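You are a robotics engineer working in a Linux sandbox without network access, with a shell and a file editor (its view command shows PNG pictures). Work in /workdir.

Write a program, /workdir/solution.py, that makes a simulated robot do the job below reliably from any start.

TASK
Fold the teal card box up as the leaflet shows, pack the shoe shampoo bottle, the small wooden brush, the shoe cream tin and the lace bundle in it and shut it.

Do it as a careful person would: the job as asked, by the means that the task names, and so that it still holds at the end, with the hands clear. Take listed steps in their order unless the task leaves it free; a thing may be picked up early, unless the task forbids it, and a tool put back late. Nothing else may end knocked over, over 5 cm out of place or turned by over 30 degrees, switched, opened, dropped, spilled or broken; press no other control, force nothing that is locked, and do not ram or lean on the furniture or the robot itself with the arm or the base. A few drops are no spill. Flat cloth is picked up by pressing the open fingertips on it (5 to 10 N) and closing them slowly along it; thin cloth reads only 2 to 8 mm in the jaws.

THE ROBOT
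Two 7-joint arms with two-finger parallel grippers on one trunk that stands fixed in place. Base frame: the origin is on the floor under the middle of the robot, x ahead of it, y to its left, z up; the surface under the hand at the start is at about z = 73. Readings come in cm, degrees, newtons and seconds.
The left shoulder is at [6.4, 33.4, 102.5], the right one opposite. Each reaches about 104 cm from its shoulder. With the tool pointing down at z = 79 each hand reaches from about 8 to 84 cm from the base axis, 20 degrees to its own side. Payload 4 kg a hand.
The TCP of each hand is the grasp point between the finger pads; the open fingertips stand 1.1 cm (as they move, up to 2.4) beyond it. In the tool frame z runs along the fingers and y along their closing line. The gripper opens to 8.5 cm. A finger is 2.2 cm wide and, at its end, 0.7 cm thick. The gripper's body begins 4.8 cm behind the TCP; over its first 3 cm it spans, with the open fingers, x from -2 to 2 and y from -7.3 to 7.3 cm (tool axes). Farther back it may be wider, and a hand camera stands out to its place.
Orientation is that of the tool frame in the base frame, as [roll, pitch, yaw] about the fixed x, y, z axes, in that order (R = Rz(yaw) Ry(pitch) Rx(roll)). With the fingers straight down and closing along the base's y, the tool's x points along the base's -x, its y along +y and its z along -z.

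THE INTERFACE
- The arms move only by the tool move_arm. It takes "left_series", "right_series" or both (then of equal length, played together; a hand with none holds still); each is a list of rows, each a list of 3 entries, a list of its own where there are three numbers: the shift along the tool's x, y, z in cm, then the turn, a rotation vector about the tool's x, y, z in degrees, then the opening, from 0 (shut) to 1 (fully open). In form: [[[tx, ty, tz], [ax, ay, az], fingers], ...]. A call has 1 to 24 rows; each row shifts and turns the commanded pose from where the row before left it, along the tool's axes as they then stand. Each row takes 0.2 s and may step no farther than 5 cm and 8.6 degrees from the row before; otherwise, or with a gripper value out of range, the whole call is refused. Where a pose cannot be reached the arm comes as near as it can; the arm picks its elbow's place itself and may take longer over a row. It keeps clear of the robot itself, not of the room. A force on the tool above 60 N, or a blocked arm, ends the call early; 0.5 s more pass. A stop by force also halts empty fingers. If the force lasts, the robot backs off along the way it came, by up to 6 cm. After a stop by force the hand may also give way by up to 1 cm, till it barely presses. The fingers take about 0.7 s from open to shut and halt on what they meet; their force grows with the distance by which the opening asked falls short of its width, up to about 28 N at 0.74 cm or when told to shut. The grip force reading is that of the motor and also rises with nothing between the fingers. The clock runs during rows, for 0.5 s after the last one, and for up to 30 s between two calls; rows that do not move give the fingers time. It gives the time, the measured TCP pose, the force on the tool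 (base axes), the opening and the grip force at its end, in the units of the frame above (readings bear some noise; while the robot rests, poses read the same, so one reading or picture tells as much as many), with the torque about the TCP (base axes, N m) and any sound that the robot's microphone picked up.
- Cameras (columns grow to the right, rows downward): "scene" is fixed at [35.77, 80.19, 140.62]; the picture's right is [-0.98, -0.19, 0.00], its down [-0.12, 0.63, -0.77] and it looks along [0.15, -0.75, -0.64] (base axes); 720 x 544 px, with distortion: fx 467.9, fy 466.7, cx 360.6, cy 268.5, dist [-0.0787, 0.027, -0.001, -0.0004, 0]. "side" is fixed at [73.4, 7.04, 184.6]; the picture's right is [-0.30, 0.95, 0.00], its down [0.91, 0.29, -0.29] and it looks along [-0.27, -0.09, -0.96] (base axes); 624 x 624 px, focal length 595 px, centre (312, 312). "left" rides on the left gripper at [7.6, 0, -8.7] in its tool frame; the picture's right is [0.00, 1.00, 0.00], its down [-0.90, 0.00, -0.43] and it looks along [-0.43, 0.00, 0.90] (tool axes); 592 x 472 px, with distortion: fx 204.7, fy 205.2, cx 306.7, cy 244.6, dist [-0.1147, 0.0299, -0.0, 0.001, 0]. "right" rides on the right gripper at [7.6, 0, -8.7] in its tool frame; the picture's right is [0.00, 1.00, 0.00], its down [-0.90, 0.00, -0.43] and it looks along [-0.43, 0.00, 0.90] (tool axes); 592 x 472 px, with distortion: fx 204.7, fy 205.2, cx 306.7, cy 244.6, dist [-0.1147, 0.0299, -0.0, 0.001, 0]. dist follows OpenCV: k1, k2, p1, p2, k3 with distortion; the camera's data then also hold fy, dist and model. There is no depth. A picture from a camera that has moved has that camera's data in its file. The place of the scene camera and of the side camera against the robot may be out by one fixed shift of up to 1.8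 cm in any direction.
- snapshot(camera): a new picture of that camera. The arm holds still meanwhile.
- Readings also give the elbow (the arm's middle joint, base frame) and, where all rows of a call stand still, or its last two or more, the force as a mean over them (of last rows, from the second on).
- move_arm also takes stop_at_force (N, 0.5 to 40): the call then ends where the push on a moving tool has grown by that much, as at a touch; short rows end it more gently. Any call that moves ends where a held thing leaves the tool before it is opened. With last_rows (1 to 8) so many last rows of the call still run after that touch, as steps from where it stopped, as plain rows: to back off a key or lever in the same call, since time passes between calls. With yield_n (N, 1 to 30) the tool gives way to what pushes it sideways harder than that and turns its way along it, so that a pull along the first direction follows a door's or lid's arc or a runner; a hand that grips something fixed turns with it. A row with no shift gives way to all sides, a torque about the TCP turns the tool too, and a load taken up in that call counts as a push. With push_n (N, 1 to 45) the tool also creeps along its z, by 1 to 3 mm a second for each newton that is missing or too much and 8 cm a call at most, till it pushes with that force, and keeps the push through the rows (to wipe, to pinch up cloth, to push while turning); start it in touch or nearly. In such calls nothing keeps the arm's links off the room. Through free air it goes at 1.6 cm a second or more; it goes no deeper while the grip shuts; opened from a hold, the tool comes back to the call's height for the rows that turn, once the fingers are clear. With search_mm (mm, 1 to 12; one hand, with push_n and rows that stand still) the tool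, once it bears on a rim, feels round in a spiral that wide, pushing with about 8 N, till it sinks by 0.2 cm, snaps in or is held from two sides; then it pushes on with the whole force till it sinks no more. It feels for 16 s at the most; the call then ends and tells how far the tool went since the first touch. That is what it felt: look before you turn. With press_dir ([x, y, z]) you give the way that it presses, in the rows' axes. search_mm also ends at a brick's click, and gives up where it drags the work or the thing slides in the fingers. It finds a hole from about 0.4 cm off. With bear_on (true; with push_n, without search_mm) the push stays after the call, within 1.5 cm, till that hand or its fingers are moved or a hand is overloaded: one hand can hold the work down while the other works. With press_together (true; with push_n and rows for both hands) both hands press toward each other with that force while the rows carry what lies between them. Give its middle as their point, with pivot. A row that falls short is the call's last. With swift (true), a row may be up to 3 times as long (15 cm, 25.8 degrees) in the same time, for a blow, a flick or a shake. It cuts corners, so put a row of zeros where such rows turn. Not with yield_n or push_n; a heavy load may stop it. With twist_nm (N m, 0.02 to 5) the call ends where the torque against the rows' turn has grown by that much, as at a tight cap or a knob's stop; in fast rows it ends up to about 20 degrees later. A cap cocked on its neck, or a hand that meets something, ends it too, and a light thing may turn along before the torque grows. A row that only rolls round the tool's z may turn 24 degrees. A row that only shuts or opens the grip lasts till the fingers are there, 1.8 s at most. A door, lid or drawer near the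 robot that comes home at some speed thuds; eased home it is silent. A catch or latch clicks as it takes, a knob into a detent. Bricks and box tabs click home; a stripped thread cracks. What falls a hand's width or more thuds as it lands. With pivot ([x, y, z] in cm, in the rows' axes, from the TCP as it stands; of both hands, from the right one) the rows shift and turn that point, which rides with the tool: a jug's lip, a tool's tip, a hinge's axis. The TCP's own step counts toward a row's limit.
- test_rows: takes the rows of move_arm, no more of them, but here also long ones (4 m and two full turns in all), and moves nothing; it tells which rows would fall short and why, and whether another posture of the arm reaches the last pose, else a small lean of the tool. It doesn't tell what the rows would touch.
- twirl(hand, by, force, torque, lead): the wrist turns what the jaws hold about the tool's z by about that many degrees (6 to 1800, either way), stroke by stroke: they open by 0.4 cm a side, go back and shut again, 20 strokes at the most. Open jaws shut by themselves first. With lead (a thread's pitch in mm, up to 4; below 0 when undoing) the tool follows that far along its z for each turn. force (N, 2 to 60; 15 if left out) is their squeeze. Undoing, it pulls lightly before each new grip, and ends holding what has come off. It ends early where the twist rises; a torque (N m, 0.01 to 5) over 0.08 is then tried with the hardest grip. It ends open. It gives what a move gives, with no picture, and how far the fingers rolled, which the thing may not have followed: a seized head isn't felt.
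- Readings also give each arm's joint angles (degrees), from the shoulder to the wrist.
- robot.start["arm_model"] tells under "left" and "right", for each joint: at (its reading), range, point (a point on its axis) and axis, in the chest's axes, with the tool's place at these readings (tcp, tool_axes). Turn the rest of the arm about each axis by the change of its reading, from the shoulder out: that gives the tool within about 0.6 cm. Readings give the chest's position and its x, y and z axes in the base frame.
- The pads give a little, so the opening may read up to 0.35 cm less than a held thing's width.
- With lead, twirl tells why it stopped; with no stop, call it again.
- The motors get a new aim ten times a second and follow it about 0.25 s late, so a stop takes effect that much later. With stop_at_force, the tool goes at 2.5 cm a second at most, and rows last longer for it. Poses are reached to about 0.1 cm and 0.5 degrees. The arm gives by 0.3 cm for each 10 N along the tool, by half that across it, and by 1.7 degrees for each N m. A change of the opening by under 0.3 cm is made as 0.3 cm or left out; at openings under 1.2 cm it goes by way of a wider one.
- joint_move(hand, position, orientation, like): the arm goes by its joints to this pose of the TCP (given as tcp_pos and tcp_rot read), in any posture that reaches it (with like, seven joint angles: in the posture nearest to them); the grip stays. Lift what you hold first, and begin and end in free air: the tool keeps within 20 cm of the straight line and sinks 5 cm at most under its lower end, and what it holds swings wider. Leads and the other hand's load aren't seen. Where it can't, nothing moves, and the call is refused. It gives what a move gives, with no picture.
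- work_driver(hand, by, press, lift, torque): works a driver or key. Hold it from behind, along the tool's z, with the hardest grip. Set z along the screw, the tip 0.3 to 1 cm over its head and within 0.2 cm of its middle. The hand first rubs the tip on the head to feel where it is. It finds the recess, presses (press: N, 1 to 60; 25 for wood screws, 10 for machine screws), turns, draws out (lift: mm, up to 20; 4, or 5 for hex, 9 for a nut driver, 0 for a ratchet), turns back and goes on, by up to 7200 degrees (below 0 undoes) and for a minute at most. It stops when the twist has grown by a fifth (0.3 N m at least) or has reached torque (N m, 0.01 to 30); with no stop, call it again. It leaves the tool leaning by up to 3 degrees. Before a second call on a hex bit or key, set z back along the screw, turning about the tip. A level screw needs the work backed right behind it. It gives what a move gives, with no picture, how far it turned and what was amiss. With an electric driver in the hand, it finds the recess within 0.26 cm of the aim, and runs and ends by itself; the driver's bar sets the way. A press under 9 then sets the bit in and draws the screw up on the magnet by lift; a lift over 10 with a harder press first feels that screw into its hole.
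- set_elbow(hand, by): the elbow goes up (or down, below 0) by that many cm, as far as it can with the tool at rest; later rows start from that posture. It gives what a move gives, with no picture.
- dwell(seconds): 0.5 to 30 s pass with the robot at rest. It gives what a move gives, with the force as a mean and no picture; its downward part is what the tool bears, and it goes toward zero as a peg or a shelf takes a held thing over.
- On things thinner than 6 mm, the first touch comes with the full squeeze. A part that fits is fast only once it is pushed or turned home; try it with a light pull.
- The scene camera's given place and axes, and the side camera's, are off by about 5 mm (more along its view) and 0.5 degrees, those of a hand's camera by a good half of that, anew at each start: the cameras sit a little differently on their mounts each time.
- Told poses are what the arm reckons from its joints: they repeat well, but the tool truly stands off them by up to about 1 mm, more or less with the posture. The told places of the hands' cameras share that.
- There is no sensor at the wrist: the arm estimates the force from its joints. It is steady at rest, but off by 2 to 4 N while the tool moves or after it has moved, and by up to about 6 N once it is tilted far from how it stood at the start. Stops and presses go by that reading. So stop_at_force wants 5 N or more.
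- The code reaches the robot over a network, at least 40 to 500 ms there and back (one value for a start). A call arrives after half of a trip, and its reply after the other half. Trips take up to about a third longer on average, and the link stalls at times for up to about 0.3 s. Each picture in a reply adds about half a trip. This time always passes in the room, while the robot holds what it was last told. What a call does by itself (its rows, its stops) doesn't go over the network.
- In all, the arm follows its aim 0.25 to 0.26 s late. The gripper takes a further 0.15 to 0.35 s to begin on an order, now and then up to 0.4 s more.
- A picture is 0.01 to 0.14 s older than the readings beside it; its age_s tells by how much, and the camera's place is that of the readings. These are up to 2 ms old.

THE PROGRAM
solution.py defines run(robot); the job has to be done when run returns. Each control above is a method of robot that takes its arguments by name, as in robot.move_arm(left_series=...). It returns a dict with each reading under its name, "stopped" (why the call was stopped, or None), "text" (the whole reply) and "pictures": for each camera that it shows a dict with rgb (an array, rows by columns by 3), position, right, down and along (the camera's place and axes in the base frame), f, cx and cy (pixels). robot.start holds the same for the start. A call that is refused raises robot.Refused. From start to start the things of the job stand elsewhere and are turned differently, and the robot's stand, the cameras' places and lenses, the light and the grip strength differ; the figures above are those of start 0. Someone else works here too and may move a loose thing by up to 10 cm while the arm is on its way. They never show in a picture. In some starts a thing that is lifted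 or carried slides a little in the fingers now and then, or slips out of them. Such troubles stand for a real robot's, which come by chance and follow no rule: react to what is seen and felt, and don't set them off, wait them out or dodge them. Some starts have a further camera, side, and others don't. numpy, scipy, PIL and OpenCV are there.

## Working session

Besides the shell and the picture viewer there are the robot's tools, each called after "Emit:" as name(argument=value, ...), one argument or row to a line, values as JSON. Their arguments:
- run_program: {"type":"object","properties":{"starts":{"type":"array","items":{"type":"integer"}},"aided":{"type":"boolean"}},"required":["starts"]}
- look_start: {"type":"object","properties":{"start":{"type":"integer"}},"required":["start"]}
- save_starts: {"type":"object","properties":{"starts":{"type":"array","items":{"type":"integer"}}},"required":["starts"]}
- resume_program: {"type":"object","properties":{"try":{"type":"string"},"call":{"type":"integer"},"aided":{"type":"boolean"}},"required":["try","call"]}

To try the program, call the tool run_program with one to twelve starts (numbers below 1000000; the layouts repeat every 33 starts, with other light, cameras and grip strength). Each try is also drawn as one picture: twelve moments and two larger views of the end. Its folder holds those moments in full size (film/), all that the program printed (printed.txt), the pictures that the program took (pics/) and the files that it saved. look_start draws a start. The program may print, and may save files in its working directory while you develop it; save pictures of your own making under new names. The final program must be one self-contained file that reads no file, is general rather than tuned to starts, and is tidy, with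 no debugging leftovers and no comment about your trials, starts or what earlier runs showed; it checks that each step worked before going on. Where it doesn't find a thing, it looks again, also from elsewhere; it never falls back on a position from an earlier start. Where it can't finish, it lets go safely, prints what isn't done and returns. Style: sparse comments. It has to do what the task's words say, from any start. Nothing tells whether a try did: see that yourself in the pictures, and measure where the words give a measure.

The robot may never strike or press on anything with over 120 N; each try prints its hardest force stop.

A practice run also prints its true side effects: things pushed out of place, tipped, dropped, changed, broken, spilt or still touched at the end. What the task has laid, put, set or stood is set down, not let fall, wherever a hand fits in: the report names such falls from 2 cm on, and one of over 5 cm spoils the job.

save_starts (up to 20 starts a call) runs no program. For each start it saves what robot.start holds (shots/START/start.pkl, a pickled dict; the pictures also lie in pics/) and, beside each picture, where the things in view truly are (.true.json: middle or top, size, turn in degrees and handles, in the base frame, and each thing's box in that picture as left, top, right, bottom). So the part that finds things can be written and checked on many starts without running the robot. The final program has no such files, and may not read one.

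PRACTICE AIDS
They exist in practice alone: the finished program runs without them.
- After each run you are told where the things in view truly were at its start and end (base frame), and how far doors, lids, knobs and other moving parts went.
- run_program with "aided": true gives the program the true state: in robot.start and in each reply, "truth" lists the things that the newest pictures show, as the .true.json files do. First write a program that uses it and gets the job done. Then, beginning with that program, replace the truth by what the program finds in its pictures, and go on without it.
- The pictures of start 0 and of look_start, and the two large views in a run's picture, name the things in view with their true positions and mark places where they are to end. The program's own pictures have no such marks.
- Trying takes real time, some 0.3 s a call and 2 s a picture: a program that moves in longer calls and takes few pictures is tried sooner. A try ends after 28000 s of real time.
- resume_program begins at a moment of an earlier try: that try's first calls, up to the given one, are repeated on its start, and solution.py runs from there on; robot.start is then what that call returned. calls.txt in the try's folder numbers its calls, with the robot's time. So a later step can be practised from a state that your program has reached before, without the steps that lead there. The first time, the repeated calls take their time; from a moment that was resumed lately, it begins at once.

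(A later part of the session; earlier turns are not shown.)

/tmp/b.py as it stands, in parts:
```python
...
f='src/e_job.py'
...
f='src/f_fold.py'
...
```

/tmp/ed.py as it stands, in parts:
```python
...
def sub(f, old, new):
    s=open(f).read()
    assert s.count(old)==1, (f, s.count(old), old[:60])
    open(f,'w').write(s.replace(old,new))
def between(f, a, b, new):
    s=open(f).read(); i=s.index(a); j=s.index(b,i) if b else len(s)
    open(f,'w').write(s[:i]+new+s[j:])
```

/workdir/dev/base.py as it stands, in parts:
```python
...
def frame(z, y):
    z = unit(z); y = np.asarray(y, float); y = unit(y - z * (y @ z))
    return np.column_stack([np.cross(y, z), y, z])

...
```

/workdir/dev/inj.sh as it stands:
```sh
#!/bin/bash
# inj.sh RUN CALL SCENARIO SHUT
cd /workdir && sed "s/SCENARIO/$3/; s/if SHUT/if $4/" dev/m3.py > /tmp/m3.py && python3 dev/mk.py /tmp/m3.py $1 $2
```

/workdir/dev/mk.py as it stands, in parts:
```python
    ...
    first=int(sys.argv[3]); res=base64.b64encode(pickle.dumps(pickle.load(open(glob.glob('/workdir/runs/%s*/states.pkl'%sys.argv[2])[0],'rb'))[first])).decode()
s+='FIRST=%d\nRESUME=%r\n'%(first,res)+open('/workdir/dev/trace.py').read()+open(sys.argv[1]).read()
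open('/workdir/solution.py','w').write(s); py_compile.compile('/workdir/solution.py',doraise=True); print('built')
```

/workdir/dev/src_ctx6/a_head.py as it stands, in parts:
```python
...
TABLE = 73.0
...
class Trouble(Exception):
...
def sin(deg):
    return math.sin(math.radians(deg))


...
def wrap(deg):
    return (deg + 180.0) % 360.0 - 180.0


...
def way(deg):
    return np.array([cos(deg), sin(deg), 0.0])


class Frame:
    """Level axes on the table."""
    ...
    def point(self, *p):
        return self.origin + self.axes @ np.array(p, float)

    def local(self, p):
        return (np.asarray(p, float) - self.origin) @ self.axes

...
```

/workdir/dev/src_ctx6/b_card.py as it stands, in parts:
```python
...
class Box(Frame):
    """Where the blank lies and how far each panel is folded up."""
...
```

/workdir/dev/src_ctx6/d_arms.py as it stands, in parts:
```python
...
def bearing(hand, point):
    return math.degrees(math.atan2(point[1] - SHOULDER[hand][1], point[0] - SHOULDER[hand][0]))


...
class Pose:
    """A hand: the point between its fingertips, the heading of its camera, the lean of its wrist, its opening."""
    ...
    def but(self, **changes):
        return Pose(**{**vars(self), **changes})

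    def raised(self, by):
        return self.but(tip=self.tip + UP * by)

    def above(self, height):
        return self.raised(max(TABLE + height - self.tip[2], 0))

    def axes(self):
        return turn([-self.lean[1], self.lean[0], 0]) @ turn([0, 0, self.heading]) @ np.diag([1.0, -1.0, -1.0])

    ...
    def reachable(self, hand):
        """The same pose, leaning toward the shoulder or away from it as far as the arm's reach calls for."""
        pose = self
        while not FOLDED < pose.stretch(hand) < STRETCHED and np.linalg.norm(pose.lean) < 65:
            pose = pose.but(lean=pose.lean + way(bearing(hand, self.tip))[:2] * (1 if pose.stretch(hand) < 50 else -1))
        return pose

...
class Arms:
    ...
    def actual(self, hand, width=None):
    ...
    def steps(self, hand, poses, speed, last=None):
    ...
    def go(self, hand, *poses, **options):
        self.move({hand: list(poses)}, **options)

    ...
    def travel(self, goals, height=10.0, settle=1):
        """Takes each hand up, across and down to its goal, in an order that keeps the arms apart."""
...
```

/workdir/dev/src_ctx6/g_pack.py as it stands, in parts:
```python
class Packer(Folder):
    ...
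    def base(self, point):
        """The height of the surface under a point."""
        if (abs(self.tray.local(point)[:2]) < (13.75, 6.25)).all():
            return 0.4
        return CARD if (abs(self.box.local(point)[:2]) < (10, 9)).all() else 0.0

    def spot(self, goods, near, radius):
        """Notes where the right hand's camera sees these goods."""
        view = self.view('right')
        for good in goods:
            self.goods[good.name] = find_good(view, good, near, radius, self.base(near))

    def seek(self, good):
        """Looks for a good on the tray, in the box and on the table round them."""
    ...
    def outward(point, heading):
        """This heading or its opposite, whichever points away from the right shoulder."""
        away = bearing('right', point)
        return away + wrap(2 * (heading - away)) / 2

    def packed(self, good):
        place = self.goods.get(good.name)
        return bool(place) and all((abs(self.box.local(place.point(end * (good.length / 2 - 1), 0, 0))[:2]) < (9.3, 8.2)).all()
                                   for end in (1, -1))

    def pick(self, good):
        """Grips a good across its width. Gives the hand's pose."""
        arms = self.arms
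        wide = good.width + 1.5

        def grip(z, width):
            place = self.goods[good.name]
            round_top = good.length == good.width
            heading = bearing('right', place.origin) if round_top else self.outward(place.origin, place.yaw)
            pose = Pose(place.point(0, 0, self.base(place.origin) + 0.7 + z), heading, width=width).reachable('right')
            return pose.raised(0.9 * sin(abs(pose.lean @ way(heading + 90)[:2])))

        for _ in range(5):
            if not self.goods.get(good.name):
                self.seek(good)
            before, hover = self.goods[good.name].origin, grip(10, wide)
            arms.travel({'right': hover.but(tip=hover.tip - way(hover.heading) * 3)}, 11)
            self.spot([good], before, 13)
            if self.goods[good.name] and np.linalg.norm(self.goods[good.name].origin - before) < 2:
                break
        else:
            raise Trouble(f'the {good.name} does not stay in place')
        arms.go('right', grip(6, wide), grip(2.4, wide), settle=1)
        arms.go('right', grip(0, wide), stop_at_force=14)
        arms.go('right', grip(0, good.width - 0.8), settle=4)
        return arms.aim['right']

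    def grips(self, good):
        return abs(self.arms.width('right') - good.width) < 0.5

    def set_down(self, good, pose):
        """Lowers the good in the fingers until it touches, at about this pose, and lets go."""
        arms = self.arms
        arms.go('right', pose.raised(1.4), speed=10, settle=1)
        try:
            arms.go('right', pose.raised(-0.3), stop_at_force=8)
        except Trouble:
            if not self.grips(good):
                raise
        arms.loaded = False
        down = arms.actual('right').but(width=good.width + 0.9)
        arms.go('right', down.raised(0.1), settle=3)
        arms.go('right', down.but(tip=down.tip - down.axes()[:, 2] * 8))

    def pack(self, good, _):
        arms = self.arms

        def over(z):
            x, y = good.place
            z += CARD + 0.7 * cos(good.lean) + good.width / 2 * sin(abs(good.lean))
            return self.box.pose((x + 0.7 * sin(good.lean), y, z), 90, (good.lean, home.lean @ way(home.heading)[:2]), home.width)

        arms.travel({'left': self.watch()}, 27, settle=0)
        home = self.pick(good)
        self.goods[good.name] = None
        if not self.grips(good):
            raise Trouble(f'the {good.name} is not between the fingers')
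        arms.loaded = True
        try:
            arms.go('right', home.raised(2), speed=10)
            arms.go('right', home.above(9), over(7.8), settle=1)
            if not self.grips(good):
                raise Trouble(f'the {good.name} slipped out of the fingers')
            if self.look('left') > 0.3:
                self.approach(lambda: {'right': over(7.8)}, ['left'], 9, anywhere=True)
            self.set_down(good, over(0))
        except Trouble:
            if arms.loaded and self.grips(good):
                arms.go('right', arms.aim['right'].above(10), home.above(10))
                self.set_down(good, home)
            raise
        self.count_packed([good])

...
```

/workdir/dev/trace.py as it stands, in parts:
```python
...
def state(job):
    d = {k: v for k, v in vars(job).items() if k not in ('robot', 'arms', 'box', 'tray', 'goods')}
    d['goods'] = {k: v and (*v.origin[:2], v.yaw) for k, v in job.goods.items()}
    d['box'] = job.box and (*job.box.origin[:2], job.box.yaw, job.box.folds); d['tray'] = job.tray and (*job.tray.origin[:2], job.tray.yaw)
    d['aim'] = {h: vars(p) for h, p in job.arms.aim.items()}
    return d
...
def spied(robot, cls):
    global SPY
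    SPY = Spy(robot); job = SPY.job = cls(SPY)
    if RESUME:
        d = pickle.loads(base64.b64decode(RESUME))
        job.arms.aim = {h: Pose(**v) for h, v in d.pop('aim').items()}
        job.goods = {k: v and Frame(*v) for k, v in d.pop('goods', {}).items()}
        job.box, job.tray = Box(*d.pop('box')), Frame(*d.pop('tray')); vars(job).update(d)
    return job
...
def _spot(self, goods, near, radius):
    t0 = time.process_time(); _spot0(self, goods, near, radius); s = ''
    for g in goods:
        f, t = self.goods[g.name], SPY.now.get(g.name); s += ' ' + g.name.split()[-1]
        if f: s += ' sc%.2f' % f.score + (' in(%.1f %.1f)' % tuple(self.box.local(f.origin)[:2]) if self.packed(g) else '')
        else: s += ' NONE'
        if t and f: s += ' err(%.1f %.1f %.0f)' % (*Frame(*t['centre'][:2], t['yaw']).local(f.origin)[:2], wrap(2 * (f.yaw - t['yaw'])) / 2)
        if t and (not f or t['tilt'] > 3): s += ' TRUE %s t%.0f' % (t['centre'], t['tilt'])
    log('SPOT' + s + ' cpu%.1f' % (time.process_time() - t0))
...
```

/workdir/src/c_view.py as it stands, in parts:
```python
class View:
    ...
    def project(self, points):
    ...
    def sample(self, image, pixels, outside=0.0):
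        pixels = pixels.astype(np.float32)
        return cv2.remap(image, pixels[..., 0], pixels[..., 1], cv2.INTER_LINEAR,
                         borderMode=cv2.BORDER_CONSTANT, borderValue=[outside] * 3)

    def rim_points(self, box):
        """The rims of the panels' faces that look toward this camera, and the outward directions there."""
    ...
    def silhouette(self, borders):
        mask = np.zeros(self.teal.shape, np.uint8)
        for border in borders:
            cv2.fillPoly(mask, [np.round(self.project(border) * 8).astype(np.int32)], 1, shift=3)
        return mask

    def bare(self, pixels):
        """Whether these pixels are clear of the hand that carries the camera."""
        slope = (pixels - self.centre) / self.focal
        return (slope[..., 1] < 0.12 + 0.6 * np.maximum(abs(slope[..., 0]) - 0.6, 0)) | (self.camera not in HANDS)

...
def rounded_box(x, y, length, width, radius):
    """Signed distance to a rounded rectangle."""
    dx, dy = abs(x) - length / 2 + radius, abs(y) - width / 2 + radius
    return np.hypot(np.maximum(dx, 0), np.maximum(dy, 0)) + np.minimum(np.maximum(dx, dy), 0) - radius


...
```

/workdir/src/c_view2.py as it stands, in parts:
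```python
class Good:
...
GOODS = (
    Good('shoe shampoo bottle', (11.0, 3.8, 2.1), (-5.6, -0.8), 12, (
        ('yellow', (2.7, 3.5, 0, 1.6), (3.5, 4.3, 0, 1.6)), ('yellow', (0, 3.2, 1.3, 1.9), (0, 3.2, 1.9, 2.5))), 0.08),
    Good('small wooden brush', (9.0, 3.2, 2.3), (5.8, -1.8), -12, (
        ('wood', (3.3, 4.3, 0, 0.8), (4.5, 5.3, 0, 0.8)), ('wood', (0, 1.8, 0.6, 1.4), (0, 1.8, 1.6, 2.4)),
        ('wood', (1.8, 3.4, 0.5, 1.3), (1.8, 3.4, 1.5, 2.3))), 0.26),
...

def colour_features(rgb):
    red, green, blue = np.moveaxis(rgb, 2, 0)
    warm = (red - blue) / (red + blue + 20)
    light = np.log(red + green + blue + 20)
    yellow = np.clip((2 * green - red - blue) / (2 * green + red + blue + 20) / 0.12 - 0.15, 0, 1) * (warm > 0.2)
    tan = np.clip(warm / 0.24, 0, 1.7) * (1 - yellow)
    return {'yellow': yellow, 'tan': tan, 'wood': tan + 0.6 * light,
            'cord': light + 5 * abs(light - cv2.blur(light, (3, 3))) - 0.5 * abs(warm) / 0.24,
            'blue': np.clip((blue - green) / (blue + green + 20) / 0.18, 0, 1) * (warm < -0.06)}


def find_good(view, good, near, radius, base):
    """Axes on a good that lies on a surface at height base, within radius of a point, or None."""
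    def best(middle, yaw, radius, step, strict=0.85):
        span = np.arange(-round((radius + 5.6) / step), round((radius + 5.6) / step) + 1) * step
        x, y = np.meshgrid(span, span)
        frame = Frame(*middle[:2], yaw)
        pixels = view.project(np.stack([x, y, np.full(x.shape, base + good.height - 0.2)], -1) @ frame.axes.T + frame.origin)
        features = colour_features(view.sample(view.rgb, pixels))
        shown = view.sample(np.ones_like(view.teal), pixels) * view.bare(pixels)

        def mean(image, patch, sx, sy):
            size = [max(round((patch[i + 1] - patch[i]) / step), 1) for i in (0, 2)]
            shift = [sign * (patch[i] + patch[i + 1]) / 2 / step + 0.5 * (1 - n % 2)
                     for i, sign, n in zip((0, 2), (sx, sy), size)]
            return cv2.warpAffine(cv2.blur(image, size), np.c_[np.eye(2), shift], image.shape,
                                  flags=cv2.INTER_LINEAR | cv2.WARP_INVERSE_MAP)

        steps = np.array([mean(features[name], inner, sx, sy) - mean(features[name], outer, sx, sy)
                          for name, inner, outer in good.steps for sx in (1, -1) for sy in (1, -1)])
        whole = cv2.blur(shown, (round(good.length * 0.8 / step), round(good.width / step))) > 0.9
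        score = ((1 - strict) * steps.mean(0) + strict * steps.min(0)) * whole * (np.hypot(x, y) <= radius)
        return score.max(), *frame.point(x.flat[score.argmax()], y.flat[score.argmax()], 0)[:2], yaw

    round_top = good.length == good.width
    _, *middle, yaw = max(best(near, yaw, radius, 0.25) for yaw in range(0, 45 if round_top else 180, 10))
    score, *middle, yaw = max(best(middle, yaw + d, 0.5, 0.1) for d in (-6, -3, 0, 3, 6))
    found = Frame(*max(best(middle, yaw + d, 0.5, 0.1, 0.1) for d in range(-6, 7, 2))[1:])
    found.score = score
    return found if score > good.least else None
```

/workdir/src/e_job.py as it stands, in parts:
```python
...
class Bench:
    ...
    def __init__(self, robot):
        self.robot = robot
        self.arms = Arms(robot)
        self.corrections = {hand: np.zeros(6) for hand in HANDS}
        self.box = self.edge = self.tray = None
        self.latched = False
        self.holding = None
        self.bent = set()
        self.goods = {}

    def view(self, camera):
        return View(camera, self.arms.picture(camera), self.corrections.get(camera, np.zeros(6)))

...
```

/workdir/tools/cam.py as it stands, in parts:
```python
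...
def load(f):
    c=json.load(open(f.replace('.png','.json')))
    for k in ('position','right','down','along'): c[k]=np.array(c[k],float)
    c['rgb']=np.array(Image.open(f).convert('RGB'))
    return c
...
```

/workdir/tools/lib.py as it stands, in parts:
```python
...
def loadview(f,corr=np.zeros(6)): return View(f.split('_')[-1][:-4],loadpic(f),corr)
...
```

```bash
cd /workdir && grep "SPOT\|DROPPED\|  ! \|FAILED\|pick:" runs/054_start73/trace.txt | cut -c1-170 | head -24; python3 - <<'E'
import glob
from PIL import Image
import numpy as np
fs=sorted(glob.glob('/workdir/runs/054_start73/pics/*right.png')); print([f[-13:-10] for f in fs])
ims=[np.array(Image.open(f).convert('RGB'))[:330,100:500] for f in fs[3:9]]
Image.fromarray(np.vstack([np.hstack(ims[:3]),np.hstack(ims[3:6])])).save('/tmp/o.png')
E
```

```text
280 552 SPOT bottle sc0.31 err(-1.2 -0.1 1) brush sc0.96 err(-0.3 0.0 0) bundle sc0.59 err(-0.1 -0.0 -1) tin sc0.85 err(-0.1 0.1 -33) cpu1.0
282 555 SPOT bottle sc0.44 err(-1.1 0.0 -1) cpu0.1
289 566 DROPPED bottle at 0.73
305 594 SPOT bottle NONE TRUE [47.9, -0.9, 76.9] t44 cpu0.3
307 598 SPOT bottle NONE TRUE [47.9, -0.9, 76.9] t44 cpu0.2
309 602 SPOT bottle sc0.17 in(-4.1 -4.7) err(-0.2 1.5 -69) TRUE [47.9, -0.9, 76.9] t44 cpu0.3
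311 605 SPOT bottle sc0.09 err(-3.3 0.2 -52) TRUE [47.9, -0.9, 76.9] t44 cpu0.2
313 607 SPOT bottle sc0.10 err(-2.9 0.3 -53) TRUE [47.9, -0.9, 76.9] t44 cpu0.1
315 611   ! stopped in row 1 (right hand): the force on the tool changed by as much as was asked; the commanded pose now lies on the row's line, as far along as the tool 
331 639 SPOT bottle NONE TRUE [48.2, 1.3, 75.2] t90 cpu0.1
333 643 SPOT bottle NONE TRUE [48.2, 1.3, 75.2] t90 cpu0.3
335 646 SPOT bottle NONE TRUE [48.2, 1.3, 75.2] t90 cpu0.2
337 650 SPOT bottle sc0.57 in(-4.0 -2.7) err(-1.4 0.5 0) TRUE [48.2, 1.3, 75.2] t90 cpu0.2
339 653 SPOT bottle NONE TRUE [48.2, 1.3, 75.2] t90 cpu0.1
341 657 SPOT bottle NONE TRUE [48.2, 1.3, 75.2] t90 cpu0.3
343 661 SPOT bottle NONE TRUE [48.2, 1.3, 75.2] t90 cpu0.3
345 665 SPOT bottle sc0.57 in(-4.0 -2.7) err(-1.4 0.5 -2) TRUE [48.2, 1.3, 75.2] t90 cpu0.3
347 668 SPOT bottle NONE TRUE [48.2, 1.3, 75.2] t90 cpu0.2
349 672 SPOT bottle NONE TRUE [48.2, 1.3, 75.2] t90 cpu0.3
351 676 SPOT bottle NONE TRUE [48.2, 1.3, 75.2] t90 cpu0.3
353 680 SPOT bottle sc0.59 in(-4.1 -2.7) err(-1.4 0.5 0) TRUE [48.2, 1.3, 75.2] t90 cpu0.3
355 683 SPOT bottle NONE TRUE [48.2, 1.3, 75.2] t90 cpu0.2
357 686 SPOT bottle NONE TRUE [48.2, 1.3, 75.2] t90 cpu0.3
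359 690 SPOT bottle NONE TRUE [48.2, 1.3, 75.2] t90 cpu0.3
['326', '328', '352', '354', '356', '359', '361', '380', '382', '384', '386', '388', '390', '392', '394', '396', '398', '401', '403', '405', '407', '409', '411', '413', '430', '432', '434', '436', '438', '440', '442', '445', '447', '449', '451', '453', '455', '457', '459', '461', '463', '465', '468', '470', '486', '488', '490', '492', '495', '497', '499', '501', '503', '505', '507', '509', '511', '513', '515', '517', '519', '522', '524', '526']
```

View /tmp/o.png

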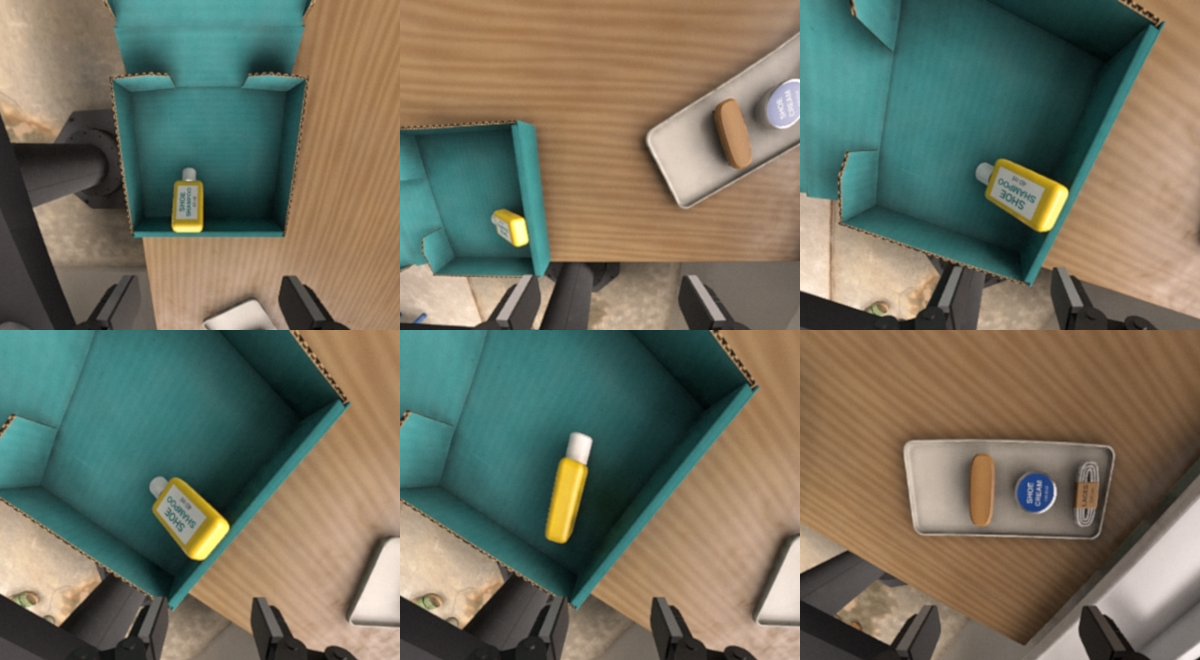

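```bash
cd /workdir && python3 - <<'E'
import glob,pickle,re,numpy as np,json
for d in sorted(glob.glob('runs/0[45]*')):
    try: L=pickle.load(open(d+'/looks.pkl','rb')); tr=open(d+'/trace.txt').read().split('\n')
    except Exception: continue
    if not L or not L[0]['truth'] or not tr[0].startswith(('1 ','2 ','0 ')): continue
    out=[]
    pre=[m for l in tr[:next(i for i,l in enumerate(tr) if '==' in l)+4] for m in re.findall(r'\[([-\d. ]+) y',l)]
    if len(pre)>1: out.append('box before drag '+str(pre))
    endn=next((int(l.split()[0]) for l in tr if '== pack' in l),1e9)
    seen={}
    for l in L:
        for n,t in l['truth'].items():
            if 'centre' in t and 'pivot' not in t and 'box' not in n and 'inside' not in n and l['n']<endn:
                c=np.array(t['centre']); 
                if n in seen and np.linalg.norm(c-seen[n])>0.8: out.append('%s moved %.1f at %d'%(n,np.linalg.norm(c-seen[n]),l['n']))
                seen[n]=c
    rep=[a.split()[0] for a,b in zip([l for l in tr if 'LOOK' in l or '==' in l],[l for l in tr if 'LOOK' in l or '==' in l][1:]) if 'LOOK' in a and 'LOOK' in b and a.split()[3]==b.split()[3]]
    print(d[5:],out,rep)
E
```

```text
040_start15 [] []
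040_start2 [] []
040_start9 [] []
042_start15 [] []
042_start3 [] []
043_start15 [] []
043_start2 [] []
047_start35 [] []
047_start41 [] []
047_start46 [] []
047_start53 [] []
048_start37 [] []
048_start40 [] []
048_start41 [] []
048_start60 [] []
050_start38 [] []
050_start39 [] []
050_start41 [] []
050_start60 [] []
051_start66 [] []
051_start70 [] []
051_start76 [] []
051_start78 [] []
051_start87 [] []
051_start94 [] []
```

```bash
cd /workdir && cp -r src dev/src_052 && python3 - <<'E'
exec(open('/workdir/tools/ed.py').read())
f='/workdir/src/c_view2.py'
sub(f,"(0, 3.2, 1.9, 2.5))), 0.08),","(0, 3.2, 1.9, 2.5))), 0.18),")
sub(f,"""    found = Frame(*max(best(middle, yaw + d, 0.5, 0.1, 0.1) for d in range(-6, 7, 2))[1:])
    found.score = score
    return found if score > good.least else None
""","""    found = Place(*max(best(middle, yaw + d, 0.5, 0.1, 0.1) for d in range(-6, 7, 2))[1:], good.length, good.width)
    found.score = score
    return found if score > good.least else None


def find_lump(view, box, tray, others, near, radius, edge):
    \"\"\"The largest patch near a point that is not card, table, tray or one of the other goods, or None.\"\"\"
    step = 0.2
    span = np.arange(-radius - 6, radius + 6, step)
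    x, y = np.meshgrid(near[0] + span, near[1] + span)
    points = np.stack([x, y, np.full(x.shape, TABLE + 2.5)], -1)
    pixels = view.project(points)
    warm, teal = view.sample(view.warm, pixels, np.nan), view.sample(view.teal, pixels)
    card = cv2.erode(view.silhouette(view.rim_points(box)[2]), np.ones((5, 5))).astype(np.float32)
    depth = rounded_box(*np.moveaxis(tray.local(points), 2, 0)[:2], 27.5, 12.5, 1.5)
    ground = (abs(warm - 0.28) < 0.16) & (depth > -1.5) | (abs(warm - 0.08) < 0.11) & (depth < 2)
    plain = (teal > 0.15) & (colour_features(view.sample(view.rgb, pixels))['blue'] < 0.6) | ground & (view.sample(card, pixels) < 0.5)
    for place in others:
        plain |= rounded_box(*np.moveaxis(place.local(points), 2, 0)[:2], place.length + 2, place.width + 1, 1) < 0
    shown = np.isfinite(warm) & view.bare(pixels) & (x > edge + 1.5)
    odd = cv2.morphologyEx((shown & ~plain).astype(np.uint8), cv2.MORPH_OPEN, cv2.getStructuringElement(cv2.MORPH_ELLIPSE, (7, 7)))
    outlines = cv2.findContours(odd, cv2.RETR_EXTERNAL, cv2.CHAIN_APPROX_NONE)[0]
    for outline in sorted(outlines, key=cv2.contourArea, reverse=True):
        middle, size, yaw = cv2.minAreaRect(outline)
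        shift = span[0] + np.array(middle) * step
        width, length = np.sort(size) * step + step
        if cv2.contourArea(outline) * step ** 2 > 7 and width < 7 and length < 14 and np.linalg.norm(shift) < radius:
            return Place(*(near[:2] + shift), yaw + 90 * (size[1] > size[0]), length, width)
    return None
""")
sub(f,'''def colour_features(rgb):''','''class Place(Frame):
    """Axes on a good, x along it, and its size as seen from above."""

    def __init__(self, x, y, yaw, length, width):
        super().__init__(x, y, yaw)
        self.length, self.width = length, width
        self.round = length < width + 1


def colour_features(rgb):''')
f='/workdir/src/g_pack.py'
sub(f,"""            self.goods[good.name] = find_good(view, good, near, radius, self.base(near))
""","""            place = find_good(view, good, near, radius, self.base(near))
            if not place and good.name in self.handled:
                others = [other for name, other in self.goods.items() if other and name != good.name]
                place = find_lump(view, self.box, self.tray, others, near, radius, self.edge)
            self.goods[good.name] = place
""")
sub(f,'''"""Notes where the right hand's camera sees these goods."""''','''"""Notes where the right hand's camera sees these goods. One that has been handled may have tumbled."""''')
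sub(f,"place.point(end * (good.length / 2 - 1), 0, 0)","place.point(end * (place.length / 2 - 0.8), 0, 0)")
between(f,"    def pick(self, good):","    def pack(self, good, _):",'''    def pick(self, good):
        """Grips a good across its width. Gives the hand's pose."""
        arms = self.arms

        def grip(z, margin):
            place = self.goods[good.name]
            heading = bearing('right', place.origin) if place.round else self.outward(place.origin, place.yaw)
            pose = Pose(place.point(0, 0, self.base(place.origin) + 0.7 + z), heading, width=place.width + margin).reachable('right')
            return pose.raised(0.9 * sin(abs(pose.lean @ way(heading + 90)[:2])))

        for _ in range(5):
            if not self.goods.get(good.name):
                self.seek(good)
            before, hover = self.goods[good.name].origin, grip(10, 1.5)
            arms.travel({'right': hover.but(tip=hover.tip - way(hover.heading) * 3)}, 11)
            self.spot([good], before, 13)
            if self.goods[good.name] and np.linalg.norm(self.goods[good.name].origin - before) < 2:
                if abs(wrap(grip(10, 1.5).heading - hover.heading)) < 20:
                    break
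        else:
            raise Trouble(f'the {good.name} does not stay in place')
        self.handled.add(good.name)
        arms.go('right', grip(6, 1.5), grip(2.4, 1.5), settle=1)
        arms.go('right', grip(0, 1.5), stop_at_force=14)
        arms.go('right', grip(0, -1.4), settle=4)
        return arms.aim['right']

    def grips(self):
        return 0.4 < self.arms.width('right') - self.arms.aim['right'].width < 2.2

    def set_down(self, pose):
        """Lowers the good in the fingers until it touches, at about this pose, and lets go."""
        arms = self.arms
        arms.go('right', pose.raised(1.4), speed=10, settle=1)
        try:
            arms.go('right', pose.raised(-0.3), stop_at_force=8)
        except Trouble:
            if not self.grips():
                raise
        arms.loaded = False
        down = arms.actual('right').but(width=arms.width('right') + 1.1)
        arms.go('right', down.raised(0.1), settle=3)
        arms.go('right', down.but(tip=down.tip - down.axes()[:, 2] * 8))

''')
s=open(f).read()
s=s.replace("""        self.goods[good.name] = None
        if not self.grips(good):
            raise Trouble(f'the {good.name} is not between the fingers')
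""","""        if not self.grips(good):
            raise Trouble(f'the {good.name} is not between the fingers')
        self.goods[good.name] = None
""").replace("self.grips(good)","self.grips()").replace("self.set_down(good, ","self.set_down(")
open(f,'w').write(s)
sub('/workdir/src/e_job.py',"        self.goods = {}\n","        self.goods = {}\n        self.handled = set()\n")
t='/workdir/dev/trace.py'
sub(t,"v and (*v.origin[:2], v.yaw) for k, v in job.goods","v and (*v.origin[:2], v.yaw, v.length, v.width) for k, v in job.goods")
sub(t,"v and Frame(*v) for k, v in d.pop('goods'","v and Place(*v) for k, v in d.pop('goods'")
sub(t,"' sc%.2f' % f.score","(' sc%.2f' % f.score if hasattr(f, 'score') else ' LUMP %.1fx%.1f' % (f.length, f.width))")
E
grep -h "pack:\|pick:\|set_down" runs/052_start73/trace.txt | grep -o "w[0-9.]*)" | uniq | tr '\n' ' '
cat > /tmp/o.py <<'E'
exec(open('/workdir/tools/lib.py').read())
S=pickle.load(open('/workdir/runs/054_start73/states.pkl','rb')); st=S[max(S)]
box,tray=Box(*st['box']),Frame(*st['tray']); print(box.origin,st['goods'])
others=[Place(*st['goods'][g.name][:3],g.length,g.width) for g in GOODS[1:]]
for f in sorted(glob.glob('/workdir/runs/054_start73/pics/*right.png'))[2:13]:
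    v=loadview(f,st['corrections']['right']); near=v.position.copy(); near[2]=TABLE
    l=find_lump(v,box,tray,others,near,24,st['edge'])
    print(f[-13:-10],near[:2].round(),l and (l.origin[:2].round(1),round(l.yaw),round(l.length,1),round(l.width,1)))
E
python3 /tmp/o.py
```

```text
w8.5) w5.3) w3.8) w4.7) w8.5) w4.7) w3.2) w4.2) w8.5) w4.3) w2.8) w3.7) w8.5) w6.9) w5.4) w6.3) [50.72194866  4.03401891 73.        ] {'shoe shampoo bottle': None, 'small wooden brush': (np.float64(59.66028856829704), np.float64(-31.993911086753965), 30.0), 'lace bundle': (np.float64(67.2945684478915), np.float64(-43.70390200645452), 36.0), 'shoe cream tin': (np.float64(63.45000000000004), np.float64(-37.7999999999995), 0.0)}
352 [ 63. -34.] None
354 [50.  5.] (array([47.4, -1.8]), 90, np.float64(9.6), np.float64(5.2))
356 [ 58. -15.] (array([46.4, -0.4]), 180, np.float64(6.6), np.float64(5.6))
359 [50.  1.] (array([47. , -1.7]), 90, np.float64(9.0), np.float64(5.6))
361 [51. -1.] (array([46.8, -1.5]), 90, np.float64(8.6), np.float64(6.0))
380 [51. -1.] (array([47.8,  1.2]), 20, np.float64(9.9), np.float64(3.1))
382 [ 63. -34.] None
384 [51.  6.] (array([48. ,  0.9]), 21, np.float64(10.0), np.float64(3.2))
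386 [ 58. -15.] (array([47.9,  1.2]), 20, np.float64(10.0), np.float64(4.8))
388 [51.  3.] (array([47.9,  1. ]), 20, np.float64(10.1), np.float64(3.1))
390 [ 63. -34.] None
```

```bash
cd /workdir && python3 - <<'E'
exec(open('/workdir/tools/ed.py').read())
f='/workdir/src/c_view2.py'
sub(f,"""    def __init__(self, x, y, yaw, length, width):
        super().__init__(x, y, yaw)
        self.length, self.width = length, width
""","""    def __init__(self, x, y, yaw, length, width, tumbled=False):
        super().__init__(x, y, yaw)
        self.length, self.width, self.tumbled = length, width, tumbled
""")
sub(f,"yaw + 90 * (size[1] > size[0]), length, width)","yaw + 90 * (size[1] > size[0]), length, width, True)")
f='/workdir/src/g_pack.py'
sub(f,"def grip(z, margin):","def grip(z, width=None):")
sub(f,"""            pose = Pose(place.point(0, 0, self.base(place.origin) + 0.7 + z), heading, width=place.width + margin).reachable('right')
""","""            tip = place.point(0, 0, self.base(place.origin) + 0.7 + z)
            pose = Pose(tip, heading, width=width or place.width + 1.5).reachable('right')
""")
sub(f,"self.goods[good.name].origin, grip(10, 1.5)","self.goods[good.name].origin, grip(10)")
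sub(f,"grip(10, 1.5).heading","grip(10).heading")
sub(f,"""        arms.go('right', grip(6, 1.5), grip(2.4, 1.5), settle=1)
        arms.go('right', grip(0, 1.5), stop_at_force=14)
        arms.go('right', grip(0, -1.4), settle=4)
        return arms.aim['right']

    def grips(self):
        return 0.4 < self.arms.width('right') - self.arms.aim['right'].width < 2.2

    def set_down(self, pose):""","""        tumbled = self.goods[good.name].tumbled
        arms.go('right', grip(6), grip(6 if tumbled else 2.4), settle=1)
        try:
            arms.go('right', grip(0), stop_at_force=14)
        except Trouble:
            if not tumbled:
                raise
        arms.go('right', arms.aim['right'].but(width=(good.height if tumbled else good.width) - 0.8), settle=4)
        return arms.aim['right']

    def grips(self, good):
        return self.arms.aim['right'].width + 0.25 < self.arms.width('right') < good.width + 0.5

    def set_down(self, good, pose):""")
s=open(f).read().replace("self.grips()","self.grips(good)").replace("self.set_down(over","self.set_down(good, over").replace("self.set_down(home","self.set_down(good, home")
s=s.replace("width=arms.width('right') + 1.1","width=arms.width('right') + 1")
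open(f,'w').write(s)
sub('/workdir/dev/trace.py',"v.length, v.width) for","v.length, v.width, v.tumbled) for")
E
dev/inj.sh 052_start73 277 "dict(bottle=['wall'], brush=['wall'], bundle=['wall'], tin=['wall'])" True
```

```text
built
```

Emit:
resume_program(
  try="052_start73",
  call=277,
  aided=true,
)

```text
start 73: the program ran to its end; ended at 997 s after 245 calls; force stops 0; side effects: none; picture: runs/055_start73/film.png
truly, at the start (base frame, cm): teal card box middle [60.6, 23.8, 73.1], turned -24.0 degrees; shoe shampoo bottle middle [56.2, -26.4, 74.4], turned 35.0 degrees; teal card box inside top [60.7, 23.9, 73.3], turned -24.0 degrees; small wooden brush middle [59.9, -31.9, 74.5], turned 30.0 degrees; shoe cream tin middle [63.6, -37.8, 74.4], turned 33.0 degrees; lace bundle middle [67.4, -43.6, 74.3], turned 37.0 degrees; cream goods tray middle [61.7, -34.8, 73.6], turned 33.0 degrees; teal card box inner wall middle [53.0, 6.9, 73.1], turned to 0.0 degrees (shut 90.0, open 0.0); teal card box left front ear middle [43.9, 18.5, 73.1], turned to -0.0 degrees (shut 90.0, open 0.0); teal card box wall top middle [54.3, 9.8, 73.1], turned to -0.0 degrees (shut 90.0, open 0.0); teal card box front wall middle [55.6, 12.8, 73.1], turned to -0.0 degrees (shut 90.0, open 0.0); teal card box left side middle [48.8, 29.2, 73.1], turned to 0.0 degrees (shut 90.0, open 0.0); teal card box right front ear middle [67.6, 7.6, 73.1], turned to -0.0 degrees (shut 90.0, open 0.0)
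truly, at the end (base frame, cm): teal card box middle [50.0, 3.5, 73.1], turned 1.0 degrees; shoe shampoo bottle middle [44.8, 4.0, 74.3], turned 91.0 degrees; teal card box inside top [50.0, 3.6, 73.3], turned 1.0 degrees; small wooden brush middle [53.3, 0.1, 74.4], turned 77.0 degrees; shoe cream tin middle [49.9, 8.3, 74.3], turned -29.0 degrees; lace bundle middle [48.2, 0.3, 74.7], turned -88.0 degrees; teal card box wall top middle [50.2, -5.4, 79.0], turned to 83.6 degrees (shut 90.0, open 0.0); teal card box front wall middle [50.2, -5.7, 76.1], turned to 89.6 degrees (shut 90.0, open 0.0); teal card box inner wall middle [50.2, -5.0, 76.2], turned to 95.7 degrees (shut 90.0, open 0.0); teal card box lid flap middle [50.1, -4.5, 76.1], turned to 86.6 degrees (shut 90.0, open 0.0); teal card box lid middle [50.0, 4.2, 78.8], turned to 93.2 degrees (shut 90.0, open 0.0); teal card box left lid wing middle [40.5, 3.7, 76.5], turned to 94.6 degrees (shut 90.0, open 0.0); teal card box left side middle [39.8, 3.3, 76.1], turned to 89.5 degrees (shut 90.0, open 0.0); cream goods tray middle [61.7, -34.8, 73.6], turned 33.0 degrees; teal card box right lid wing middle [59.5, 4.0, 76.5], turned to 94.8 degrees (shut 90.0, open 0.0); teal card box right side middle [60.2, 3.6, 76.1], turned to 89.5 degrees (shut 90.0, open 0.0)
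truly, parts that move: teal card box inner wall turns from 90 (shut) to 0 (open) degrees: 0 at the start, 0 to 95.7 on the way, 95.7 at the end; teal card box left front ear turns from 90 (shut) to 0 (open) degrees: -0 at the start, -0 to 89.6 on the way, 89.6 at the end; teal card box wall top turns from 90 (shut) to 0 (open) degrees: -0 at the start, -0 to 83.8 on the way, 83.6 at the end; teal card box front wall turns from 90 (shut) to 0 (open) degrees: -0 at the start, -0 to 89.6 on the way, 89.6 at the end; teal card box left side turns from 90 (shut) to 0 (open) degrees: 0 at the start, 0 to 89.5 on the way, 89.5 at the end; teal card box right front ear turns from 90 (shut) to 0 (open) degrees: -0 at the start, -0 to 89.6 on the way, 89.6 at the end; teal card box lid flap turns from 90 (shut) to 0 (open) degrees: 45.7 at the start, 45.7 to 102.9 on the way, 86.6 at the end; teal card box right side turns from 90 (shut) to 0 (open) degrees: 88.9 at the start, 88.9 to 89.5 on the way, 89.5 at the end
pack the shoe shampoo bottle: injected drop
pack the shoe shampoo bottle: the shoe shampoo bottle is not between the fingers
pack the shoe shampoo bottle: the shoe shampoo bottle is not between the fingers
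pack the small wooden brush: injected drop
pack the small wooden brush: the small wooden brush is not between the fingers
pack the lace bundle: injected drop
pack the shoe cream tin: injected drop
end 521 991.5 ['pack the shoe shampoo bottle', 'pack the shoe shampoo bottle', 'pack the shoe shampoo bottle', 'pack the small wooden brush', 'pack the lace bundle', 'pack the shoe cream tin']
```

```bash
cd /workdir && grep "SPOT\|DROPPED\|  ! \|FAILED\|pick:.*w[0-6]\.[0-9])" runs/055_start73/trace.txt | grep -v " 1[01]\.[0-9]*|\| 6\.[0-9]*|\| 3\.[0-9]*|" | cut -c1-150 | sed 's/the force on the tool changed.*//' | sed -n '4,70p'
```

```text
305 594 SPOT bottle NONE TRUE [47.6, -2.0, 77.3] t53 cpu0.3
307 598 SPOT bottle LUMP 8.4x5.2 err(-0.8 0.3 -6) TRUE [47.6, -2.0, 77.3] t53 cpu0.3
309 600 SPOT bottle LUMP 8.4x5.6 err(-0.9 0.1 -2) TRUE [47.6, -2.0, 77.3] t53 cpu0.2
328 638 SPOT bottle LUMP 9.8x5.4 err(-1.0 -0.1 0) TRUE [47.7, -1.1, 76.8] t41 cpu0.1
347 674 SPOT bottle sc0.72 err(-1.1 0.0 0) cpu0.2
359 690 SPOT bottle sc0.56 in(-5.3 -0.8) err(-1.2 0.0 -1) cpu0.1
362 695 SPOT brush sc1.04 err(-0.3 0.0 0) cpu0.2
369 708 DROPPED brush at 0.79
385 736 SPOT brush NONE TRUE [56.4, -5.4, 80.3] t7 cpu0.3
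387 740 SPOT brush sc0.40 in(-5.3 0.4) err(6.6 12.7 9) TRUE [56.4, -5.4, 80.3] t7 cpu0.3
389 742 SPOT brush sc0.38 in(-5.3 0.4) err(6.6 12.7 11) TRUE [56.4, -5.4, 80.3] t7 cpu0.2
409 779 SPOT bundle sc0.53 err(-0.2 0.0 -1) cpu0.2
416 791 DROPPED bundle at 0.86
433 821 SPOT bundle LUMP 3.7x3.2 err(3.5 0.8 68) TRUE [50.7, -11.7, 73.9] t180 cpu0.5
435 825 SPOT bundle sc0.47 err(0.1 -0.1 0) TRUE [50.7, -11.7, 73.9] t180 cpu0.2
437 828 SPOT bundle sc0.45 err(0.1 -0.1 -1) TRUE [50.7, -11.7, 73.9] t180 cpu0.2
445 840   ! stopped in row 1 (right hand): 
449 844 SPOT bundle sc0.56 in(-1.9 -3.4) err(0.3 -0.0 -5) TRUE [48.2, 0.8, 74.7] t90 cpu0.2
452 850 SPOT tin sc0.87 err(-0.1 0.2 19) cpu0.1
459 862 DROPPED tin at 0.70
475 890 SPOT tin LUMP 6.2x5.4 err(0.9 0.3 9) TRUE [54.2, -14.7, 74.0] t180 cpu0.2
477 892 SPOT tin LUMP 5.3x5.3 err(-0.0 0.1 -36) TRUE [54.2, -14.7, 74.0] t180 cpu0.1
489 912 SPOT tin LUMP 9.3x3.9 in(3.1 -3.8) err(7.1 -6.0 -72) TRUE [49.9, 8.8, 74.3] t180 cpu0.1
491 914 SPOT bottle sc0.57 in(-5.2 -0.5) err(-1.2 0.1 1) brush sc1.57 in(3.2 -3.8) err(0.0 0.0 0) bundle sc0.60 in(-1.8 -3.5) err(0.4 0.1 -3) TRUE [48
```

```bash
cd /workdir && awk '$1>=309 && $1<=334' runs/055_start73/trace.txt | grep -v inspect | cut -c1-140; tail -n 60 runs/055_start73/trace.txt | grep "SPOT bottle" | cut -c200-330
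```

```text
309 600 SPOT bottle LUMP 8.4x5.6 err(-0.9 0.1 -2) TRUE [47.6, -2.0, 77.3] t53 cpu0.2
310 602 _drop:1653 r(-3.0 -6.4 7.09|0 -0 1|w7.1)
311 605 _drop:1653 r(-2.9 -6.3 1.24|0 1 3|w7.1) [50.5 3.4 73.1 y0 t0]
312 607 _drop:1653 r(-3.0 -6.4 1.37|1 1 -1|w4.9)
313 609 _drop:1653 r(-2.9 -6.3 1.74|1 0 -1|w6.0)
314 610 _drop:1653 r(-2.9 -6.2 8.80|1 0 -1|w6.0)
315 612 _drop:1653 r(-2.9 -6.3 16.17|-0 0 -1|w6.0)
316 616 _drop:1653 r(-4.6 -23.5 22.11|0 2 -0|w0.0)
317 620 _drop:1653 l(7.0 -6.1 28.87|-0 1 -1|w8.5)
319 622 _drop:1653 l(-6.1 -5.9 28.89|1 1 0|w8.5)
320 622   plan ['l'] gap 1.1
320 622   plan ['l'] gap 1.1
320 622   plan ['l'] gap 1.1
320 622   plan ['r', 'l'] gap 5.8
321 624 _drop:1653 r(-4.8 -45.5 25.99|-0 1 -1|w0.0)
322 628 _drop:1653 l(-6.1 -8.9 28.79|-0 1 -0|w8.5)
324 631 _drop:1653 l(-6.0 9.1 28.92|0 -0 -1|w8.5)
325 631 == pack the shoe shampoo bottle 2 j3 [-2, -5]
326 634 _drop:1653 l(-7.0 30.1 27.00|-1 -1 0|w8.5)
327 638 _drop:1653 r(-2.9 -8.8 11.07|-0 2 -0|w7.1)
328 638 SPOT bottle LUMP 9.8x5.4 err(-1.0 -0.1 0) TRUE [47.7, -1.1, 76.8] t41 cpu0.1
329 639 _drop:1653 r(-2.7 -5.0 7.09|0 -0 -0|w6.8)
330 642 _drop:1653 r(-2.7 -5.0 1.08|1 0 -0|w6.8)
331 644 _drop:1653 r(-2.7 -5.0 1.36|-0 1 -1|w4.5)
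332 646 _drop:1653 r(-2.6 -4.8 1.80|-1 0 -1|w6.1)
333 647 _drop:1653 r(-2.6 -4.8 8.88|-0 1 -2|w6.1)
334 649 _drop:1653 r(-2.6 -4.9 16.17|-0 -0 -2|w6.1)
err(0.1 -0.4 -61) TRUE [49.9, 8.8, 74.3] t180 cpu0.6
```

```bash
cd /workdir && python3 - <<'E'
exec(open('/workdir/tools/ed.py').read())
f='/workdir/src/c_view2.py'
sub(f,'''def find_good(view, good, near, radius, base):
    """Axes on a good that lies on a surface at height base, within radius of a point, or None."""''','''def find_good(view, good, others, near, radius, base):
    """The place of a good that lies flat at height base, within radius of a point and clear of the others, or None."""''')
sub(f,"""        pixels = view.project(np.stack([x, y, np.full(x.shape, base + good.height - 0.2)], -1) @ frame.axes.T + frame.origin)
""","""        points = np.stack([x, y, np.full(x.shape, base + good.height - 0.2)], -1) @ frame.axes.T + frame.origin
        pixels = view.project(points)
""")
sub(f,"""        score = ((1 - strict) * steps.mean(0) + strict * steps.min(0)) * whole * (np.hypot(x, y) <= radius)
""","""        free = np.all([np.hypot(x, y) <= radius, *(~place.covers(points, -0.6) for place in others)], 0)
        score = ((1 - strict) * steps.mean(0) + strict * steps.min(0)) * whole * free
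""")
sub(f,"""        self.round = length < width + 1
""","""        self.round = length < width + 1

    def covers(self, points, margin):
        x, y, _ = np.moveaxis(self.local(points), -1, 0)
        return rounded_box(x, y, self.length, self.width, 1) < margin
""")
sub(f,"        plain |= rounded_box(*np.moveaxis(place.local(points), 2, 0)[:2], place.length + 2, place.width + 1, 1) < 0\n","        plain |= place.covers(points, 0.7)\n")
sub(f,'"""Axes on a good, x along it, and its size as seen from above."""','"""Axes on a good, x along it, with its size as seen from above."""')
f='/workdir/src/g_pack.py'
sub(f,"""            place = find_good(view, good, near, radius, self.base(near))
            if not place and good.name in self.handled:
                others = [other for name, other in self.goods.items() if other and name != good.name]
""","""            others = [place for name, place in self.goods.items() if place and name != good.name]
            place = find_good(view, good, others, near, radius, self.base(near))
            if not place and good.name in self.handled:
""")
sub(f,"""        arms.go('right', arms.aim['right'].but(width=(good.height if tumbled else good.width) - 0.8), settle=4)
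        return arms.aim['right']

    def grips(self, good):
        return self.arms.aim['right'].width + 0.25 < self.arms.width('right') < good.width + 0.5
""","""        arms.go('right', arms.aim['right'].but(width=(good.height if tumbled else good.width) - 0.8), settle=4)
        if not self.grips() or arms.width('right') > good.width + (1.3 if tumbled else 0.5):
            raise Trouble(f'the {good.name} is not between the fingers')
        self.goods[good.name] = None
        return arms.aim['right']

    def grips(self):
        return self.arms.width('right') > self.arms.aim['right'].width + 0.25
""")
sub(f,"""        if not self.grips(good):
            raise Trouble(f'the {good.name} is not between the fingers')
        self.goods[good.name] = None
        arms.loaded""","        arms.loaded")
s=open(f).read().replace("self.grips(good)","self.grips()").replace("self.set_down(good, ","self.set_down(").replace("def set_down(self, good, pose)","def set_down(self, pose)")
open(f,'w').write(s)
E
sed -n '/def spot/,/def front_finger/p' src/g_pack.py; dev/inj.sh 052_start73 277 "dict(bottle=['wall'], brush=['wall',0.1], bundle=[0.15,'wall'], tin=['wall',0.95])" True
```

```text
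    def spot(self, goods, near, radius):
        """Notes where the right hand's camera sees these goods. One that has been handled may have tumbled."""
        view = self.view('right')
        for good in goods:
            others = [place for name, place in self.goods.items() if place and name != good.name]
            place = find_good(view, good, others, near, radius, self.base(near))
            if not place and good.name in self.handled:
                place = find_lump(view, self.box, self.tray, others, near, radius, self.edge)
            self.goods[good.name] = place

    def seek(self, good):
        """Looks for a good on the tray, in the box and on the table round them."""
        tray, box = self.tray.origin, self.box.origin
        places = [(tray, self.tray.yaw + 90), (box, 90)]
        places += [(middle + (x, 0, 0), 0) for middle in ((tray + box) / 2, tray, box) for x in (0, -14, 14)]
        for point, heading in places:
            self.arms.travel({'right': self.overlook('right', point, self.outward(point, heading), 21)}, 14)
            self.spot([g for g in GOODS if g is good or not self.goods.get(g.name)], point, 24)
            if self.goods[good.name]:
                return
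        raise Trouble(f'the {good.name} is nowhere to be seen')

    @staticmethod
    def outward(point, heading):
        """This heading or its opposite, whichever points away from the right shoulder."""
        away = bearing('right', point)
        return away + wrap(2 * (heading - away)) / 2

    def packed(self, good):
        place = self.goods.get(good.name)
        return bool(place) and all((abs(self.box.local(place.point(end * (place.length / 2 - 0.8), 0, 0))[:2]) < (9.3, 8.2)).all()
                                   for end in (1, -1))

    def pick(self, good):
        """Grips a good across its width. Gives the hand's pose."""
        arms = self.arms

        def grip(z, width=None):
            place = self.goods[good.name]
            heading = bearing('right', place.origin) if place.round else self.outward(place.origin, place.yaw)
            tip = place.point(0, 0, self.base(place.origin) + 0.7 + z)
            pose = Pose(tip, heading, width=width or place.width + 1.5).reachable('right')
            return pose.raised(0.9 * sin(abs(pose.lean @ way(heading + 90)[:2])))

        for _ in range(5):
            if not self.goods.get(good.name):
                self.seek(good)
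            before, hover = self.goods[good.name].origin, grip(10)
            arms.travel({'right': hover.but(tip=hover.tip - way(hover.heading) * 3)}, 11)
            self.spot([good], before, 13)
            if self.goods[good.name] and np.linalg.norm(self.goods[good.name].origin - before) < 2:
                if abs(wrap(grip(10).heading - hover.heading)) < 20:
                    break
        else:
            raise Trouble(f'the {good.name} does not stay in place')
        self.handled.add(good.name)
        tumbled = self.goods[good.name].tumbled
        arms.go('right', grip(6), grip(6 if tumbled else 2.4), settle=1)
        try:
            arms.go('right', grip(0), stop_at_force=14)
        except Trouble:
            if not tumbled:
                raise
        arms.go('right', arms.aim['right'].but(width=(good.height if tumbled else good.width) - 0.8), settle=4)
        if not self.grips() or arms.width('right') > good.width + (1.3 if tumbled else 0.5):
            raise Trouble(f'the {good.name} is not between the fingers')
        self.goods[good.name] = None
        return arms.aim['right']

    def grips(self):
        return self.arms.width('right') > self.arms.aim['right'].width + 0.25

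    def set_down(self, pose):
        """Lowers the good in the fingers until it touches, at about this pose, and lets go."""
        arms = self.arms
        arms.go('right', pose.raised(1.4), speed=10, settle=1)
        try:
            arms.go('right', pose.raised(-0.3), stop_at_force=8)
        except Trouble:
            if not self.grips():
                raise
        arms.loaded = False
        down = arms.actual('right').but(width=arms.width('right') + 1)
        arms.go('right', down.raised(0.1), settle=3)
        arms.go('right', down.but(tip=down.tip - down.axes()[:, 2] * 8))

    def pack(self, good, _):
        arms = self.arms

        def over(z):
            x, y = good.place
            z += CARD + 0.7 * cos(good.lean) + good.width / 2 * sin(abs(good.lean))
            return self.box.pose((x + 0.7 * sin(good.lean), y, z), 90, (good.lean, home.lean @ way(home.heading)[:2]), home.width)

        arms.travel({'left': self.watch()}, 27, settle=0)
        home = self.pick(good)
        arms.loaded = True
        try:
            arms.go('right', home.raised(2), speed=10)
            arms.go('right', home.above(9), over(7.8), settle=1)
            if not self.grips():
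                raise Trouble(f'the {good.name} slipped out of the fingers')
            if self.look('left') > 0.3:
                self.approach(lambda: {'right': over(7.8)}, ['left'], 9, anywhere=True)
            self.set_down(over(0))
        except Trouble:
            if arms.loaded and self.grips():
                arms.go('right', arms.aim['right'].above(10), home.above(10))
                self.set_down(home)
            raise
        self.count_packed([good])

    def count_packed(self, goods):
        self.arms.travel({'right': self.overlook('right', self.box.point(0, -1, 0), self.box.yaw + 90, 15)}, 9)
        self.spot(goods, self.box.origin, 14)

    def front_finger(self, r, z, lean):
built
```

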